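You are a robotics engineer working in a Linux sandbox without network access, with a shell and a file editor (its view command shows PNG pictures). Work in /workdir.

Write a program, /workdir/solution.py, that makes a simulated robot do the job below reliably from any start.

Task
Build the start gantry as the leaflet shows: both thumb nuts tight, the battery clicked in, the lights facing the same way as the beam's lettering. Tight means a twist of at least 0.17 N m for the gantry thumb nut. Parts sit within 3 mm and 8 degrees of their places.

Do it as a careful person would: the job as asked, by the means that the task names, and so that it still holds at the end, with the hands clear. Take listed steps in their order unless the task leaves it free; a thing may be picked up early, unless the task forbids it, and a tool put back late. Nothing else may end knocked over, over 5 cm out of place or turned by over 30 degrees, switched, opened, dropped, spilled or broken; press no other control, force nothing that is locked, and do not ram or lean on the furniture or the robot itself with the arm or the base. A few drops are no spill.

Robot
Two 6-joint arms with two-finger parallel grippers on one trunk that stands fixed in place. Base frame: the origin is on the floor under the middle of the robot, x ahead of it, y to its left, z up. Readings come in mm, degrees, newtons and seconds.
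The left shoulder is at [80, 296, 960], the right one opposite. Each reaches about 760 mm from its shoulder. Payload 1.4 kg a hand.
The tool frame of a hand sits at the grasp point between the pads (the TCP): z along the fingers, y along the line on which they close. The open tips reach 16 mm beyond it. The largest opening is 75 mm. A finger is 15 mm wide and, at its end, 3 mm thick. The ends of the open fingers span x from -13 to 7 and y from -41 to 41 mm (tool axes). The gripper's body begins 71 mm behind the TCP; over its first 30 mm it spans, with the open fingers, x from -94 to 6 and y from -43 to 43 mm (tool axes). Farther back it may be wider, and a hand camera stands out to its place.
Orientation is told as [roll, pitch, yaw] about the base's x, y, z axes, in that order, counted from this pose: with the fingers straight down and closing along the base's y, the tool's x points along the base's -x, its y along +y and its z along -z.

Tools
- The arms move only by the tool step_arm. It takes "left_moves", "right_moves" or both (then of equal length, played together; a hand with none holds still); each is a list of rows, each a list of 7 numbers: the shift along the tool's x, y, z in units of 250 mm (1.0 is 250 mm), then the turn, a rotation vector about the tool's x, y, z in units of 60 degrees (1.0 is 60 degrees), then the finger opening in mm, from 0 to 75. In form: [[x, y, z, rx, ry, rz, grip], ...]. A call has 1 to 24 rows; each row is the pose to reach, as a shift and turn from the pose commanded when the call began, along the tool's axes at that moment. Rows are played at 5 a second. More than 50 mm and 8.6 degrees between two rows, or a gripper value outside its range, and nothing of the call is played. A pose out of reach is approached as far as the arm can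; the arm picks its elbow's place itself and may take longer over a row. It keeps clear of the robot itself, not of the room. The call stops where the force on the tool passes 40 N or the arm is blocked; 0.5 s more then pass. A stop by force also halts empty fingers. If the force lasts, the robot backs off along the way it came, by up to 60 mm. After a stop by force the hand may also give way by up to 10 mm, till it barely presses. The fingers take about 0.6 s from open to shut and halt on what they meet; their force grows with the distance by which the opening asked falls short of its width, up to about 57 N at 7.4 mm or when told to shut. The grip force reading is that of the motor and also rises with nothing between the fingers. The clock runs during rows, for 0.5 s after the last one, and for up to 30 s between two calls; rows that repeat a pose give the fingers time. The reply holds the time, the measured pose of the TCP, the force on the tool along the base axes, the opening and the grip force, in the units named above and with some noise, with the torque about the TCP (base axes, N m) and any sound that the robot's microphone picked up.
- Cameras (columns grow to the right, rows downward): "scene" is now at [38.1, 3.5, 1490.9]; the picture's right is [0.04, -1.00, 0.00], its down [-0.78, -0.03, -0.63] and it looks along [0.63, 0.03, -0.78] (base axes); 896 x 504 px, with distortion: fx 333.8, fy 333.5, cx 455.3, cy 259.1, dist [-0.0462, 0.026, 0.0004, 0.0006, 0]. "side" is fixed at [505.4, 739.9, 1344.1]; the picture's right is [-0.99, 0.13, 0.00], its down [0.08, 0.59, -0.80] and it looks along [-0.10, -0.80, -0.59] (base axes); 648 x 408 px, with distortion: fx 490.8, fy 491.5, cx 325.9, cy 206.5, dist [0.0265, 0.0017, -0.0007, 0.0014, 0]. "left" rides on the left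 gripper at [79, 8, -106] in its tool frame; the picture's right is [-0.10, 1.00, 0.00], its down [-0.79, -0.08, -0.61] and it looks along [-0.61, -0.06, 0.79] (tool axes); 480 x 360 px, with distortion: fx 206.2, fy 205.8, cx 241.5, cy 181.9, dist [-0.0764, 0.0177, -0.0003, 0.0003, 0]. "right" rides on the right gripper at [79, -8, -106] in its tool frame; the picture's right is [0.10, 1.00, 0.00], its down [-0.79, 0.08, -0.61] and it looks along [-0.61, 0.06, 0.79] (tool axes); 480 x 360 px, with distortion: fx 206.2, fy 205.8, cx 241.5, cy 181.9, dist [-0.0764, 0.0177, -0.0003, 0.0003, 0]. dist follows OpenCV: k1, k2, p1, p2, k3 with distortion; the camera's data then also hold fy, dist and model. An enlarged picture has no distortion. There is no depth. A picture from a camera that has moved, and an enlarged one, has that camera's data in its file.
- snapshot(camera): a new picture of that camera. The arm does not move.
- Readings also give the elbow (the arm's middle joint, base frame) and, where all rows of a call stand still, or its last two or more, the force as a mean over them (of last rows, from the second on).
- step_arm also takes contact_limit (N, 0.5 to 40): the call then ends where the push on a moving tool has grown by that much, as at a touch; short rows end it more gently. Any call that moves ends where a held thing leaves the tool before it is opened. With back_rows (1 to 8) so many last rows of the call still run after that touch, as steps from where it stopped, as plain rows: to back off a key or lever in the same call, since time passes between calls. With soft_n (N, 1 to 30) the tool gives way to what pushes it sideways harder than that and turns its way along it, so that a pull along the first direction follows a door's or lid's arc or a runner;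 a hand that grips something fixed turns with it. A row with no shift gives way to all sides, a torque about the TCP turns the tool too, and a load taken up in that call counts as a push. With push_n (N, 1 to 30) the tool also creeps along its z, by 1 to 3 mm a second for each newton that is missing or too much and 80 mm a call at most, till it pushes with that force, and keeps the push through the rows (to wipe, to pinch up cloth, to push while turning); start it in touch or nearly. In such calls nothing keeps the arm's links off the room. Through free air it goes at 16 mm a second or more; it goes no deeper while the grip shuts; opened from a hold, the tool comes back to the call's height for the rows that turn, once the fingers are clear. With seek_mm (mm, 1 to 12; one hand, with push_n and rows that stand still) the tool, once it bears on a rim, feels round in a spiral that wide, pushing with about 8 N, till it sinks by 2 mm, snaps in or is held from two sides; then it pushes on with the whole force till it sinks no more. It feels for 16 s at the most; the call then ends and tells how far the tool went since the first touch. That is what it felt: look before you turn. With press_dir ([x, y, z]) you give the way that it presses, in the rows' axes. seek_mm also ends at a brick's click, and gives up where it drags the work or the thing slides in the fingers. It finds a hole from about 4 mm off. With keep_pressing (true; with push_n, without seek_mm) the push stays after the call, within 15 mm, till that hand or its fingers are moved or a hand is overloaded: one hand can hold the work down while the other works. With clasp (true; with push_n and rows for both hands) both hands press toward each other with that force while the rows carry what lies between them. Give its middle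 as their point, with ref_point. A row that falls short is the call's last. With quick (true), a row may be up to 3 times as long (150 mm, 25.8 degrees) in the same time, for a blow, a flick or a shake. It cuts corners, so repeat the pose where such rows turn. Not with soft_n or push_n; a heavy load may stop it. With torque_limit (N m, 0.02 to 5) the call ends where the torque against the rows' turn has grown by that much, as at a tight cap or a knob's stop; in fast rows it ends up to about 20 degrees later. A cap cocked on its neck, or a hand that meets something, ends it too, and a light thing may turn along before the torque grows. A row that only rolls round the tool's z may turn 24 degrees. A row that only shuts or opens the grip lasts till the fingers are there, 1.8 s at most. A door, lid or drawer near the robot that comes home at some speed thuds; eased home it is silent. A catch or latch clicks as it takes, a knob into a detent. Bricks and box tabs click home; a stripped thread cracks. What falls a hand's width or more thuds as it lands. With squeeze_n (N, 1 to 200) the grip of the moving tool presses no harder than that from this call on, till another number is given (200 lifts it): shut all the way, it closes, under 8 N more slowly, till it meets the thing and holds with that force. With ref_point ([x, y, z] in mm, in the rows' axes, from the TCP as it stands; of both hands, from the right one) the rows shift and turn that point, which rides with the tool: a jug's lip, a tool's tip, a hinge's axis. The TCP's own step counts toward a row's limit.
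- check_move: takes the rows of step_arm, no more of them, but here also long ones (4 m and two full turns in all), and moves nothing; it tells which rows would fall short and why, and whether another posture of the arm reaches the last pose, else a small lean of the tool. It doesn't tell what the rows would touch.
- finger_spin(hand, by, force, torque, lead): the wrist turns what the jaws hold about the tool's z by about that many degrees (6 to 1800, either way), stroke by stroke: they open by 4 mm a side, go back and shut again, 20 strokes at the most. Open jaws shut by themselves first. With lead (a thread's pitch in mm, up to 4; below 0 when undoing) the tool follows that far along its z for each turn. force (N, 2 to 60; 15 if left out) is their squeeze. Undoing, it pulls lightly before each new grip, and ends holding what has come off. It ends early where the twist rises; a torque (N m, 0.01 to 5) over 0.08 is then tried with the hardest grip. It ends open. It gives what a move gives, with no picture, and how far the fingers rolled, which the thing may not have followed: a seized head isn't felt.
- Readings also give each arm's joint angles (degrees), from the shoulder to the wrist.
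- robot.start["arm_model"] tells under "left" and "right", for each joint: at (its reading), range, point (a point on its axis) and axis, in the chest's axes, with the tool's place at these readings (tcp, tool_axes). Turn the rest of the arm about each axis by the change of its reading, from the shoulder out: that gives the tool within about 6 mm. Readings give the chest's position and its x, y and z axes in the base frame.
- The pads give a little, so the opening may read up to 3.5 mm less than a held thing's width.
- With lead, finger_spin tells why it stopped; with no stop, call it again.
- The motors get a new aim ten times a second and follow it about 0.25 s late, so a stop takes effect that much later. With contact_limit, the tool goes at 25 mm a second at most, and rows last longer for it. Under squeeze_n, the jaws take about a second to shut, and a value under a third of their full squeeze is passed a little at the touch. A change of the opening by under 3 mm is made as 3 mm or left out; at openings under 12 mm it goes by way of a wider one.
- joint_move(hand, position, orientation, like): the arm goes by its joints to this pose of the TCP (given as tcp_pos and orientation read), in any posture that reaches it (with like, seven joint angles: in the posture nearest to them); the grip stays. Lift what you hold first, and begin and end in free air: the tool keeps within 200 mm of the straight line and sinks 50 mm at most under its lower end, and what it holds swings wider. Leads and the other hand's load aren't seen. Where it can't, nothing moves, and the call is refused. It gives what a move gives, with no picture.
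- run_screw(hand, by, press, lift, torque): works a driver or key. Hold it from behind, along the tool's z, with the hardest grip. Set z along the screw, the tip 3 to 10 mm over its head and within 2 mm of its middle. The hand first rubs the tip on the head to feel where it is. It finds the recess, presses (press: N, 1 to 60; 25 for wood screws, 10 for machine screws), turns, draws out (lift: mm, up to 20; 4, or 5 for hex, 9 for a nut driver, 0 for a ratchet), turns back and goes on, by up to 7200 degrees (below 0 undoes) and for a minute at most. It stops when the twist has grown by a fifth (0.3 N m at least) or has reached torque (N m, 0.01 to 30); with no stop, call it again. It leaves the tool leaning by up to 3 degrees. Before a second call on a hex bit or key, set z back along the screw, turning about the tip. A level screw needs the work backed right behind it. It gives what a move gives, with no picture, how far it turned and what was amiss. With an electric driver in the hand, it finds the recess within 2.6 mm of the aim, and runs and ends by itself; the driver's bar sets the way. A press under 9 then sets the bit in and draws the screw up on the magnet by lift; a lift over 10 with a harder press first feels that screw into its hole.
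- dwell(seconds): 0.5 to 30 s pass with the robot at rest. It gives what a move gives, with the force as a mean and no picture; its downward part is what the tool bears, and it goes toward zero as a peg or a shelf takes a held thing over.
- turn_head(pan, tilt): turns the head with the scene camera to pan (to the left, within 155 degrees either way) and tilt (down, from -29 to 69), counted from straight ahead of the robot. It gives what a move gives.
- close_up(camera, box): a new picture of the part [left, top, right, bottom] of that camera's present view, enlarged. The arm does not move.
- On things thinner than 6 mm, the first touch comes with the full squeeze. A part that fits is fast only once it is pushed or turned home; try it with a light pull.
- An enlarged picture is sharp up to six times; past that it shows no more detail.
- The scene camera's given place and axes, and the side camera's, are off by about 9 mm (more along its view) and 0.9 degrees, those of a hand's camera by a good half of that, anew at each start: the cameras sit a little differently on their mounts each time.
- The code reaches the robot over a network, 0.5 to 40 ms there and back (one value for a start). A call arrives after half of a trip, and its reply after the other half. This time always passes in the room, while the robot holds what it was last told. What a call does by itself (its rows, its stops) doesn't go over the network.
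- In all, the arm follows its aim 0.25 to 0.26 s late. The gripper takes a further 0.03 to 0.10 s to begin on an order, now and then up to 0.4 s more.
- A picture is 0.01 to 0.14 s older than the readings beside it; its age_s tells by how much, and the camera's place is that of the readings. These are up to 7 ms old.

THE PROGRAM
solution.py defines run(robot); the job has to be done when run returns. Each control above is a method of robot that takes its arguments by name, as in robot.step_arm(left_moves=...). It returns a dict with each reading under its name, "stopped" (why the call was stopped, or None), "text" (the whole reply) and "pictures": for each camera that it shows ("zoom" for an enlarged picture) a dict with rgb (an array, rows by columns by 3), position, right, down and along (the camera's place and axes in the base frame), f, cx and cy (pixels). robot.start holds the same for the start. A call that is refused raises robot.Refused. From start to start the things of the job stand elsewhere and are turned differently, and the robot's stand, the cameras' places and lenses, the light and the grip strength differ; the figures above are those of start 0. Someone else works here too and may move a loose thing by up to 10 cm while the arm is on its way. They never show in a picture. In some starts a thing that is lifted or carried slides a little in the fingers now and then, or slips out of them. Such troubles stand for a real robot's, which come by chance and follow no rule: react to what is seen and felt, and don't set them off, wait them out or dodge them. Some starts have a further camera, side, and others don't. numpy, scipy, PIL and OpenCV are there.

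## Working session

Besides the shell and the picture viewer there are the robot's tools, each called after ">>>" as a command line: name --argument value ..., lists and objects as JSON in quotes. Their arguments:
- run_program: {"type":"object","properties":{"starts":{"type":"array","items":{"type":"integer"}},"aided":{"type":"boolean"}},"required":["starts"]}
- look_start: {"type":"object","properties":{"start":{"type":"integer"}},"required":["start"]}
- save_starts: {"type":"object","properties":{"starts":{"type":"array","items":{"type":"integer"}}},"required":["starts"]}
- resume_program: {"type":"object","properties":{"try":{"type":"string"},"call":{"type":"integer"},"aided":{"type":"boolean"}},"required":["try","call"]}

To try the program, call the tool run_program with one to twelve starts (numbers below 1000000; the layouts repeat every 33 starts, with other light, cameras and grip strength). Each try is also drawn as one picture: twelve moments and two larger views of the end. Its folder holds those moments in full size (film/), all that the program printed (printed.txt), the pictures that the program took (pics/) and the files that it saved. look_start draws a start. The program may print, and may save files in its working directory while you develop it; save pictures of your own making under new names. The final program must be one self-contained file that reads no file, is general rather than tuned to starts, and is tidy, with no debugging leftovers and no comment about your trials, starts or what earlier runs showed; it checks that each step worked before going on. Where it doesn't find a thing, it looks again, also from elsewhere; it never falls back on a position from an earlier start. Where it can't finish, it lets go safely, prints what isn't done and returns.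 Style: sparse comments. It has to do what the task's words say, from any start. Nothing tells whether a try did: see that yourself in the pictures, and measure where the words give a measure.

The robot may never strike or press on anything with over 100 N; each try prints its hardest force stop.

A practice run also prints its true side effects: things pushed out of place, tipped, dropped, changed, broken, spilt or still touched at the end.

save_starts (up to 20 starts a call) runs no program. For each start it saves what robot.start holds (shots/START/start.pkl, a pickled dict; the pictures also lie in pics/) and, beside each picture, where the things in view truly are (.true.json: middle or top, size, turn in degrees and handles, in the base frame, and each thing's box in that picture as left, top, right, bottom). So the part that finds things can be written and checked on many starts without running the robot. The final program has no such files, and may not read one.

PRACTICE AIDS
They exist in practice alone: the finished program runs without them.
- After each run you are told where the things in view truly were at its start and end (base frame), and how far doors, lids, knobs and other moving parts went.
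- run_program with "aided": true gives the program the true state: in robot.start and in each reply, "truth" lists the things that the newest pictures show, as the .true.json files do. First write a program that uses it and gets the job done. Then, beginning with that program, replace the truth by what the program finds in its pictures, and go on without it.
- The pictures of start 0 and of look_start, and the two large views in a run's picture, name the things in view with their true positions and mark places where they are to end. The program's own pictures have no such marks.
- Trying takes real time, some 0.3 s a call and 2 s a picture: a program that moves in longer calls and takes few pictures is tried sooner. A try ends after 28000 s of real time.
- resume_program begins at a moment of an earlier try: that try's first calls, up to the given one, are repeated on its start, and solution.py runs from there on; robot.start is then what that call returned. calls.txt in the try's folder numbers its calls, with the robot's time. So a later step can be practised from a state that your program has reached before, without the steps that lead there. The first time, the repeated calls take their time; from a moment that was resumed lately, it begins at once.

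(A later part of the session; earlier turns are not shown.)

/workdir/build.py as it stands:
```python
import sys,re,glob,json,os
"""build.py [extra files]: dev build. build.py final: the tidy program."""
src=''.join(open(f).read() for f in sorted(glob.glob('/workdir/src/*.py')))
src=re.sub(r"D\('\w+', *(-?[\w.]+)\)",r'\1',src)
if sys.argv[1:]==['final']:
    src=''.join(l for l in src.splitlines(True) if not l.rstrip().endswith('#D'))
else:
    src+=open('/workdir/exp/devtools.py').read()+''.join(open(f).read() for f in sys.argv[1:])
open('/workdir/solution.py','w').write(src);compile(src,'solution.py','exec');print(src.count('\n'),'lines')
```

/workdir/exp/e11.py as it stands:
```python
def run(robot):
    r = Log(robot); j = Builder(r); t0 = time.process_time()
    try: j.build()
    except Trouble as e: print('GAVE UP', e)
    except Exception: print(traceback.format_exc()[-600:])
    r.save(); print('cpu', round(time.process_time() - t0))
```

```bash
cd /workdir && python3 build.py exp/e11.py && cat src/c_vision.py
```

```text
2677 lines


# ---------------------------------------------------------------- pictures

def soft(x):
    return 1 / (1 + np.exp(-np.clip(x, -20, 20)))


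class View:
    """An undistorted picture with its camera; `pose` has the picture's right, down and along as its axes."""

    def __init__(self, picture, pose, wood):
        self.pose, self.f = pose, picture['f']
        self.middle = np.array([picture['cx'], picture['cy']])
        image = cv2.GaussianBlur(picture['rgb'].astype(np.float32) + 5, (0, 0), 0.7)
        self.size = np.array(image.shape[1::-1])
        some = image[::4, ::4].reshape(-1, 3)
        u, v = np.log(some[:, 0] / some[:, 1]), np.log(some[:, 2] / some[:, 1])
        woody = (u > 0.07) & (u < 0.4) & (v < -0.3) & (v > -0.62) & (some[:, 1] > 90)
        self.wood = np.median(some[woody], axis=0) if woody.mean() > 0.2 else np.asarray(wood)
        self.image = image * (np.array([200, 162, 106]) / self.wood).astype(np.float32)
        self.tone = np.sqrt(self.image)
        self.maps = {}

    def colour(self, kind):
        """How much each pixel looks like that colour, from 0 to 1."""
        if kind not in self.maps:
            r, g, b = cv2.split(self.image)
            u, v, light = np.log(r / g), np.log(b / g), np.maximum(r, g)
            plain = soft((0.36 - (u - v)) / 0.04) * soft((0.3 - np.hypot(u, v + 0.08)) / 0.04)
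            self.maps[kind] = {
                ANY: lambda: np.full_like(r, 0.5),
                RED: lambda: soft((u - 0.4) / 0.04) * soft((v + 0.58 * u) / 0.05),
                ORANGE: lambda: soft((u - 0.42) / 0.03) * soft((-0.58 * u - v) / 0.05) * soft((v + 1.1 + u) / 0.1),
                YELLOW: lambda: soft((0.5 - u) / 0.04) * soft((u + 0.08) / 0.03) * soft((-0.5 - 1.2 * abs(u) - v) / 0.06),
                GREEN: lambda: soft((-0.18 - u) / 0.04) * soft((-0.24 - v) / 0.04),
                TEAL: lambda: soft((-0.4 - u) / 0.07) * soft((v + 0.28) / 0.05) * soft((0.12 - v) / 0.05),
                BLUE: lambda: soft((v - 0.16) / 0.04) * soft((v - u - 0.25) / 0.05),
                GREY: lambda: plain * soft((light - 62) / 8),
                WHITE: lambda: soft((0.46 - (u - v)) / 0.04) * soft((u + 0.2) / 0.04) * soft((light - 105) / 12),
                DARK: lambda: soft((62 - light) / 7 + plain * 8) * soft((0.65 - np.hypot(u, v)) / 0.08),
                SHADE: lambda: soft((0.62 * cv2.blur(light, (41, 41)) - light) / 8),
                CHEQUER: lambda: 2 * np.minimum(*(self.blurred(soft(x / 10) * soft((60 - r + b) / 6), 6)
                                                  for x in (b - 150, 90 - light))),
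                WOOD: lambda: soft((u - v - 0.42) / 0.04) * soft((0.42 - u) / 0.03) * soft((u - 0.05) / 0.03)
                * soft((v + 0.88) / 0.05) * soft((light - 60) / 8),
            }[kind]().astype(np.float32)
        return self.maps[kind]

    def blurred(self, image, mm):
        """Blurs by so many millimetres on the table."""
        side = int(1.6 * mm * self.f / (self.pose[2, 3] - TABLE)) | 1
        for _ in range(3):
            image = cv2.blur(image, (side, side))
        return image

    def project(self, points):
        c = (np.atleast_2d(points) - self.pose[:3, 3]) @ self.pose[:3, :3]
        depth = np.maximum(c[:, 2], 1.0)
        return c[:, :2] / depth[:, None] * self.f + self.middle, depth

    def holds(self, uv, margin=2):
        u, v = uv[..., 0], uv[..., 1]
        return (u > margin) & (v > margin) & (u < self.size[0] - 1 - margin) & (v < self.size[1] - 1 - margin)

    def ray(self, uv):
        return unit(lifted((np.atleast_2d(uv) - self.middle) / self.f, 1) @ self.pose[:3, :3].T)

    def on_plane(self, uv, z):
        d = self.ray(uv)
        return self.pose[:3, 3] + d * ((z - self.pose[2, 3]) / d[:, 2:])

    def hidden(self, points, blockers):
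        out = np.zeros(len(points), bool)
        for shape, T in blockers:
            back = inv(T)
            out |= shape.hides(apply(back, points), apply(back, self.pose[:3, 3]))
        return out


def sample(image, uv):
    return cv2.remap(image, uv.astype(np.float32), None, cv2.INTER_LINEAR, borderMode=cv2.BORDER_REPLICATE)


def model_edges(view, shape, T, blockers):
    """The model's edge samples in sight, with their places, the ways across them and how they are seen."""
    E, eye = shape.edges, apply(inv(T), view.pose[:3, 3])
    sight = unit(eye - E[:, :3])
    f1, f2 = (sight * E[:, 6:9]).sum(1), (sight * E[:, 9:12]).sum(1)
    painted = (E[:, 6:9] * E[:, 9:12]).sum(1) > 0.999
    outline = f1 * f2 < 0
    keep = outline | ((np.minimum(f1, f2) > 0.12) & (E[:, 16] > 0))
    E, sight, border = E[keep], sight[keep], (outline | painted)[keep]
    index = np.nonzero(keep)[0]  #D
    across = np.cross(E[:, 3:6], sight)
    slant = np.linalg.norm(across, axis=1)
    across = unit(across) * np.sign((across * E[:, 12:15]).sum(1))[:, None]
    P = E[:, :3] + E[:, 15:16] * np.where(border[:, None], across, unit(E[:, 12:15]))
    W = apply(T, P)
    keep = view.holds(view.project(W)[0], 3) & (slant > 0.2)
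    keep[keep] = ~shape.hides(P[keep] + 0.3 * sight[keep], eye)
    keep[keep] = ~view.hidden(W[keep], blockers)
    global INDEX; INDEX = index[keep]  #D
    return (a[keep] for a in (E, P, across, border, slant))


def probes(view, shape, T, blockers=(), every=1):
    """Pixel, area and colour of the skin samples in sight; with an area below 0, of those round the outline."""
    S, eye = shape.skin[::every], apply(inv(T), view.pose[:3, 3])
    facing = (unit(eye - S[:, :3]) * S[:, 3:6]).sum(1)
    keep = (facing > 0.05) & (S[:, 7] != ANY)
    keep[keep] = ~shape.hides(S[keep, :3], eye)
    E, P, across, border, slant = (a[::2] for a in model_edges(view, shape, T, ()))
    P = P + 0.9 * shape.grain * across
    outside = border & (E[:, 17] != ANY)
    P = 2 * P - eye
    outside[outside] = ~shape.hides(P[outside], eye)
    W = apply(T, np.vstack([S[keep, :3], P[outside]]))
    area = np.r_[(S[:, 6] * facing)[keep] * every, -3 * shape.grain * (E[:, 18] * slant)[outside]]
    seen = ~view.hidden(W, blockers)
    return view.project(W[seen])[0], area[seen], np.r_[S[keep, 7], E[outside, 17]][seen].astype(int)


def match(view, shape, T, shifts=np.zeros((1, 2)), blockers=(), every=1):
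    """For each shift in pixels: the area that has its expected colour, less the area that has not."""
    uv, area, kind = probes(view, shape, T, blockers, every)
    score = np.zeros(len(shifts))
    for k in np.unique(kind):
        at, own = uv[kind == k][None] + shifts[:, None], area[kind == k]
        score += ((2 * sample(view.colour(k), at) - (own > 0)) * view.holds(at)) @ own
    return score, np.maximum(area, 0) @ view.holds(uv) + 1e-6


def seen_edges(view, shape, T, blockers, span):
    """The model's edge samples in sight, each with the picture's edges found within `span` mm across it."""
    E, P, across, border, slant = model_edges(view, shape, T, blockers)
    if len(E) < 6:
        return None
    W, across = apply(T, P), across @ T[:3, :3].T
    uv, depth = view.project(W)
    along = view.project(W + 0.1 * E[:, 3:6] @ T[:3, :3].T)[0] - uv
    normal = unit(np.c_[along[:, 1], -along[:, 0]])
    normal *= np.sign(((view.project(W + 0.1 * across)[0] - uv) * normal).sum(1))[:, None]
    scale = view.f / depth
    half = int(max(4, span * np.median(scale) + 3))
    steps = np.arange(-half, half + 1.0)
    at = uv[:, None] + steps[None, :, None] * normal[:, None]
    along = unit(along)[:, None]
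    tone = sum(sample(view.tone, at + k * along) for k in (-1.2, 0, 1.2)) / 3
    slope = np.linalg.norm(tone[:, 2:] - tone[:, :-2], axis=2) * view.holds(at[:, 1:-1], 1)
    before, here, after = slope[:, :-2], slope[:, 1:-1], slope[:, 2:]
    strength = np.where((here > before) & (here >= after), here ** 2 / (here ** 2 + 0.9 ** 2), 0)
    offset = steps[2:-2] + 0.5 * (before - after) / np.minimum(before - 2 * here + after, -1e-6) * (strength > 0)
    kind = E[:, 17].astype(int)
    for k in np.unique(kind[kind != ANY]):
        rows = kind == k
        like = sample(view.colour(k), at[rows])
        inner, outer = like[:, :-4], like[:, 4:]
        strength[rows] *= (0.1 + 0.9 * inner) * np.where(border[rows, None], 1 - 0.7 * outer, 0.2 + 0.8 * outer)
    best = np.argsort(-strength, axis=1)[:, :6]
    global LAST; LAST = INDEX, (P - E[:, :3]) / np.maximum(E[:, 15:16], 1e-9)  #D
    return dict(P=P, uv=uv, normal=normal, scale=scale, length=E[:, 18] * slant, line=E[:, 19].astype(int),
                weight=np.minimum(E[:, 18] * slant * scale / 6, 1),
                offset=np.take_along_axis(offset, best, 1), strength=np.take_along_axis(strength, best, 1))


def edge_terms(view, e, T, width):
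    """Residuals in mm, their derivatives by a nudge of T, their weights, and how well each sample is backed."""
    W = apply(T, e['P'])
    uv, depth = view.project(W)
    miss = e['offset'] - ((uv - e['uv']) * e['normal']).sum(1)[:, None]
    sigma = np.maximum(width * e['scale'], 0.7)[:, None]
    share = e['strength'] * np.exp(-0.5 * (miss / sigma) ** 2)
    total = share.sum(1)
    residual = (share * miss).sum(1) / (total + 1e-9) / e['scale']
    slope = np.c_[e['normal'], -((uv - view.middle) * e['normal']).sum(1) / view.f] @ view.pose[:3, :3].T
    J = np.c_[slope, np.cross(W - T[:3, 3], slope)]
    backing = total / (total + 0.1)
    noise = 0.25 ** 2 + (0.8 / e['scale']) ** 2 + 0.3 * width ** 2
    return residual, J, e['weight'] * backing / noise, backing


def normal_equations(found, T, width):
    """The information and the pull on T, and how well each sample is backed.

    All edges may seem a little too far out or in, and each line a little on its own; that much says nothing."""
    M, backings = np.zeros((8, 8)), []
    for view, e in found:
        residual, J, weight, backing = edge_terms(view, e, T, width)
        A = np.c_[J, np.hypot(0.35 / e['scale'], 0.08), residual]
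        own = np.hypot(0.15 / e['scale'], 0.06)
        sums = np.array([np.bincount(e['line'], weight * own * column) for column in (*A.T, own)])
        M += (A.T * weight) @ A - sums[:8] / (1 + sums[8]) @ sums[:8].T
        backings.append(backing)
    M -= np.outer(M[6], M[6]) / (1 + M[6, 6])
    return M[:6, :6], M[:6, 7], np.concatenate(backings)


Fit = collections.namedtuple('Fit', 'score pose information backed length coloured')


def fit(views, shape, T, prior, blockers=(), width=1.6, expected=None):
    """Moves T till the shape's edges lie on the pictures', starting `width` mm wide; `prior` is an information."""
    expected = T if expected is None else expected
    for width in np.geomspace(width, 0.2, max(2, round(math.log2(width / 0.1)))):
        found = [(v, seen_edges(v, shape, T, blockers, 2.5 * width)) for v in views]
        found = [(v, e) for v, e in found if e is not None]
        if not found:
            return Fit(-1e3, T, np.zeros((6, 6)), 0.0, 0.0, 0.0)
        for _ in range(5):
            H, pull, backing = normal_equations(found, T, width)
            T = nudged(T, np.linalg.solve(H + prior, pull + prior @ gap(expected, T)))
    length = np.concatenate([e['length'] for _, e in found])
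    (colour,), area = match(views[0], shape, T, blockers=blockers)
    off = gap(T, expected)
    return Fit(length @ (backing - 0.5) + colour / 12 - off @ prior @ off, T, H, np.average(backing, weights=length),
               length.sum(), colour / area)


def slide(view, shape, T, span, blockers=(), level=False):
    """Shifts T across the view, or over the table, to where its colours match best."""
    for reach, n in ((span, 8), (span / 6, 3)):
        centre = apply(T, shape.centre)
        a, b = (EX, EY) if level else view.pose[:3, :2].T
        grid = np.array([i * a + j * b for i in range(-n, n + 1) for j in range(-n, n + 1)]) * reach / n
        score, _ = match(view, shape, T, view.project(centre + grid)[0] - view.project(centre)[0], blockers)
        T = tf(grid[np.argmax(score - 0.2 * np.linalg.norm(grid, axis=1))]) @ T
    return T


def track(views, shape, T, cov, spread, blockers, start=None):
    """The best fit of a shape that is expected at T, with that covariance and `spread` mm of doubt in its outline."""
    cov = 3 * cov + variance(0.3, 0.15)
    prior, random = np.linalg.inv(cov), np.random.default_rng(0)
    best = max((fit(views, shape, T if start is None else start, prior, blockers, width, T)
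                for width in (0.5, np.clip(1.5 * spread, 1.1, 2.4))), key=lambda f: f.score)
    if best.length < 25:
        return best
    for k in range(int(np.clip(2 * spread, 1, 24))):
        if best.backed > (0.8 if spread > 6 else 0.7) and (k or spread < 1.6):
            break
        guess = nudged(best.pose if k % 2 else T, 0.5 * random.multivariate_normal(np.zeros(6), cov) * (k > 0))
        guess = slide(views[0], shape, guess, 4 + 3 * spread, blockers)
        best = max(best, fit(views, shape, guess, prior, blockers, 2.4, T), key=lambda f: f.score)
    off = gap(best.pose, T)
    if off @ prior @ off > 5:
        freer = fit(views, shape, best.pose, prior / 12, blockers, 1.6, T)
        best = freer if freer.backed > best.backed + 0.025 else best
    return best


def resting(shape, R, xy):
    """The pose of a shape that lies on the table, turned by R, with its middle over xy."""
    low = (shape.corners @ R.T)[:, 2].min()
    return tf(np.r_[np.asarray(xy)[:2] - (R @ shape.centre)[:2], TABLE - low], R)


def guesses(view, shape, rests, heart, point, span, blockers, keep):
    """The resting poses whose colours match best, with the shape's `heart` about in line with a point."""
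    found = []
    every = max(1, len(shape.skin) // 600) | 1
    grid = np.array([(i, j, 0) for i in range(-6, 7) for j in range(-6, 7)]) * span / 6
    for R, period in rests:
        centre = view.on_plane(view.project(point)[0], apply(resting(shape, R, (0, 0)), heart)[2])[0]
        shifts = view.project(centre + grid)[0] - view.project(centre)[0]
        for yaw in np.linspace(0, period * RAD, math.ceil(period / min(20, 600 / shape.reach)), endpoint=False):
            T = tf(centre, rz(yaw) @ R) @ tf(-heart)
            score, _ = match(view, shape, T, shifts, blockers, every)
            found.append((score.max(), tf(grid[score.argmax()]) @ T))
    found.sort(key=lambda f: -f[0])
    best = []
    for _, T in found:
        if len(best) < keep and all(np.linalg.norm(gap(T, B)[3:]) > 25 * RAD for B in best):
            best.append(T)
    return best
```

>>> run_program --starts '[1,2,6,11]'

```text
start 1: the program ran to its end; ended at 603 s after 693 calls; force stops 0; side effects: none; picture: runs/023_start1/film.png
truly, at the start (base frame, mm): gantry base middle [579.0, 66.0, 820.0], turned 80.0 degrees; gantry beam middle [400.0, 202.0, 751.0], turned 91.0 degrees; truss tower middle [580.0, 254.0, 800.0], turned -93.0 degrees; truss tower middle [632.0, 346.0, 800.0], turned -93.0 degrees; red start light middle [464.0, -63.0, 760.0], turned -78.0 degrees; yellow start light middle [472.0, -272.0, 760.0], turned -106.0 degrees; green start light middle [464.0, 30.0, 760.0], turned 17.0 degrees; chequered flag middle [528.0, -158.0, 784.0], turned -116.0 degrees; gantry thumb nut middle [460.0, 112.0, 746.0], turned 41.0 degrees; gantry thumb nut middle [532.0, 319.0, 746.0], turned -136.0 degrees; block battery middle [403.0, 392.0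, 749.0], turned 84.0 degrees
truly, at the end (base frame, mm): gantry base middle [378.0, 65.0, 820.0], turned 91.0 degrees; gantry beam middle [468.0, 258.0, 751.0], turned 91.0 degrees; truss tower middle [376.0, 190.0, 807.0], turned -89.0 degrees; truss tower middle [632.0, 346.0, 800.0], turned -93.0 degrees; red start light middle [464.0, -63.0, 760.0], turned -78.0 degrees; yellow start light middle [472.0, -272.0, 760.0], turned -106.0 degrees; green start light middle [464.0, 30.0, 760.0], turned 17.0 degrees; chequered flag middle [434.0, -229.0, 753.0], turned -58.0 degrees; gantry thumb nut middle [394.0, -363.0, 746.0], turned -91.0 degrees; gantry thumb nut middle [532.0, 319.0, 746.0], turned -136.0 degrees; block battery middle [403.0, 392.0, 749.0], turned 84.0 degrees; start gantry leaflet middle [752.0, 82.0, 883.0], turned -89.0 degrees
GAVE UP the tower 2 does not lie as expected
cpu 194

start 2: the program ran to its end; ended at 515 s after 585 calls; force stops 0; side effects: gantry nut is still touched; picture: runs/023_start2/film.png
truly, at the start (base frame, mm): gantry base middle [486.0, 32.0, 820.0], turned -88.0 degrees; gantry beam middle [321.0, 0.0, 751.0], turned -95.0 degrees; truss tower middle [401.0, 181.0, 800.0], turned -127.0 degrees; truss tower middle [642.0, 275.0, 800.0], turned -87.0 degrees; red start light middle [382.0, -63.0, 760.0], turned 74.0 degrees; yellow start light middle [335.0, -201.0, 760.0], turned 123.0 degrees; green start light middle [270.0, -388.0, 760.0], turned -34.0 degrees; chequered flag middle [471.0, -222.0, 784.0], turned -114.0 degrees; gantry thumb nut middle [259.0, 84.0, 746.0], turned -178.0 degrees; gantry thumb nut middle [406.0, 68.0, 746.0], turned 154.0 degrees; block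 battery middle [424.0, 368.0, 749.0], turned 25.0 degrees; start gantry leaflet middle [634.0, -43.0, 883.0], turned -87.0 degrees
truly, at the end (base frame, mm): gantry base middle [407.0, 27.0, 820.0], turned -93.0 degrees; gantry beam middle [407.0, 26.0, 878.0], turned -93.0 degrees; truss tower middle [401.0, -98.0, 807.0], turned 177.0 degrees; truss tower middle [414.0, 152.0, 807.0], turned -93.0 degrees; red start light middle [501.0, -308.0, 760.0], turned 122.0 degrees; yellow start light middle [335.0, -201.0, 760.0], turned 123.0 degrees; green start light middle [270.0, -388.0, 760.0], turned -34.0 degrees; chequered flag middle [471.0, -222.0, 784.0], turned -114.0 degrees; gantry thumb nut middle [259.0, 84.0, 746.0], turned -178.0 degrees; gantry thumb nut middle [392.0, -103.0, 913.0], turned 90.0 degrees; block battery middle [424.0, 368.0, 749.0], turned 25.0 degrees; start gantry leaflet middle [634.0, -43.0, 883.0], turned -87.0 degrees
GAVE UP the nut 1 was not seen over its place
cpu 46

start 6: the program ran to its end; ended at 224 s after 170 calls; force stops 0; side effects: none; picture: runs/023_start6/film.png
truly, at the start (base frame, mm): gantry base middle [518.0, -63.0, 820.0], turned -96.0 degrees; gantry beam middle [289.0, 94.0, 751.0], turned -82.0 degrees; truss tower middle [419.0, 193.0, 800.0], turned -61.0 degrees; truss tower middle [591.0, 362.0, 800.0], turned -74.0 degrees; red start light middle [431.0, -72.0, 760.0], turned 27.0 degrees; yellow start light middle [295.0, -133.0, 760.0], turned 60.0 degrees; green start light middle [499.0, -303.0, 760.0], turned 137.0 degrees; chequered flag middle [324.0, -220.0, 749.0], turned 118.0 degrees; gantry thumb nut middle [283.0, 334.0, 746.0], turned -65.0 degrees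; gantry thumb nut middle [471.0, 345.0, 746.0], turned 171.0 degrees; block battery middle [504.0, 140.0, 749.0], turned 103.0 degrees; start gantry leaflet middle [665.0, 78.0, 883.0], turned -90.0 degrees
truly, at the end (base frame, mm): gantry base middle [518.0, -63.0, 820.0], turned -96.0 degrees; gantry beam middle [362.0, 312.0, 751.0], turned 120.0 degrees; truss tower middle [462.0, 257.0, 800.0], turned -30.0 degrees; truss tower middle [591.0, 362.0, 800.0], turned -74.0 degrees; red start light middle [431.0, -72.0, 760.0], turned 27.0 degrees; yellow start light middle [295.0, -133.0, 760.0], turned 60.0 degrees; green start light middle [499.0, -303.0, 760.0], turned 137.0 degrees; chequered flag middle [324.0, -220.0, 749.0], turned 118.0 degrees; gantry thumb nut middle [283.0, 334.0, 746.0], turned -65.0 degrees; gantry thumb nut middle [471.0, 345.0, 746.0], turned 171.0 degrees; block battery middle [504.0, 140.0, 749.0], turned 103.0 degrees; start gantry leaflet middle [665.0, 78.0, 883.0], turned -90.0 degrees
GAVE UP the flag is no longer there
cpu 40

start 11: the program ran to its end; ended at 855 s after 1077 calls; force stops 0; side effects: gantry nut is still touched; picture: runs/023_start11/film.png
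truly, at the start (base frame, mm): gantry base middle [549.0, 85.0, 820.0], turned -93.0 degrees; gantry beam middle [423.0, 82.0, 751.0], turned -83.0 degrees; truss tower middle [564.0, 325.0, 800.0], turned -66.0 degrees; truss tower middle [509.0, 298.0, 800.0], turned -50.0 degrees; red start light middle [537.0, -212.0, 752.0], turned 154.0 degrees; yellow start light middle [351.0, -154.0, 760.0], turned 118.0 degrees; green start light middle [518.0, -146.0, 760.0], turned -112.0 degrees; chequered flag middle [441.0, -321.0, 784.0], turned -50.0 degrees; gantry thumb nut middle [324.0, 174.0, 746.0], turned -165.0 degrees; gantry thumb nut middle [352.0, 260.0, 746.0], turned 151.0 degrees; block battery middle [421.0, 332.0, 749.0], turned 76.0 degrees
truly, at the end (base frame, mm): gantry base middle [399.0, 35.0, 820.0], turned -91.0 degrees; gantry beam middle [399.0, 36.0, 878.0], turned 89.0 degrees; truss tower middle [398.0, -89.0, 807.0], turned 179.0 degrees; truss tower middle [400.0, 160.0, 807.0], turned -91.0 degrees; red start light middle [537.0, -212.0, 752.0], turned 154.0 degrees; yellow start light middle [351.0, -154.0, 760.0], turned 118.0 degrees; green start light middle [518.0, -146.0, 760.0], turned -112.0 degrees; chequered flag middle [441.0, -321.0, 784.0], turned -50.0 degrees; gantry thumb nut middle [324.0, 174.0, 746.0], turned -165.0 degrees; gantry thumb nut middle [397.0, 162.0, 906.0], turned -157.0 degrees; block battery middle [421.0, 332.0, 749.0], turned 76.0 degrees; start gantry leaflet middle [700.0, 48.0, 883.0], turned -86.0 degrees
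GAVE UP the nut 1 did not go in
cpu 74
```

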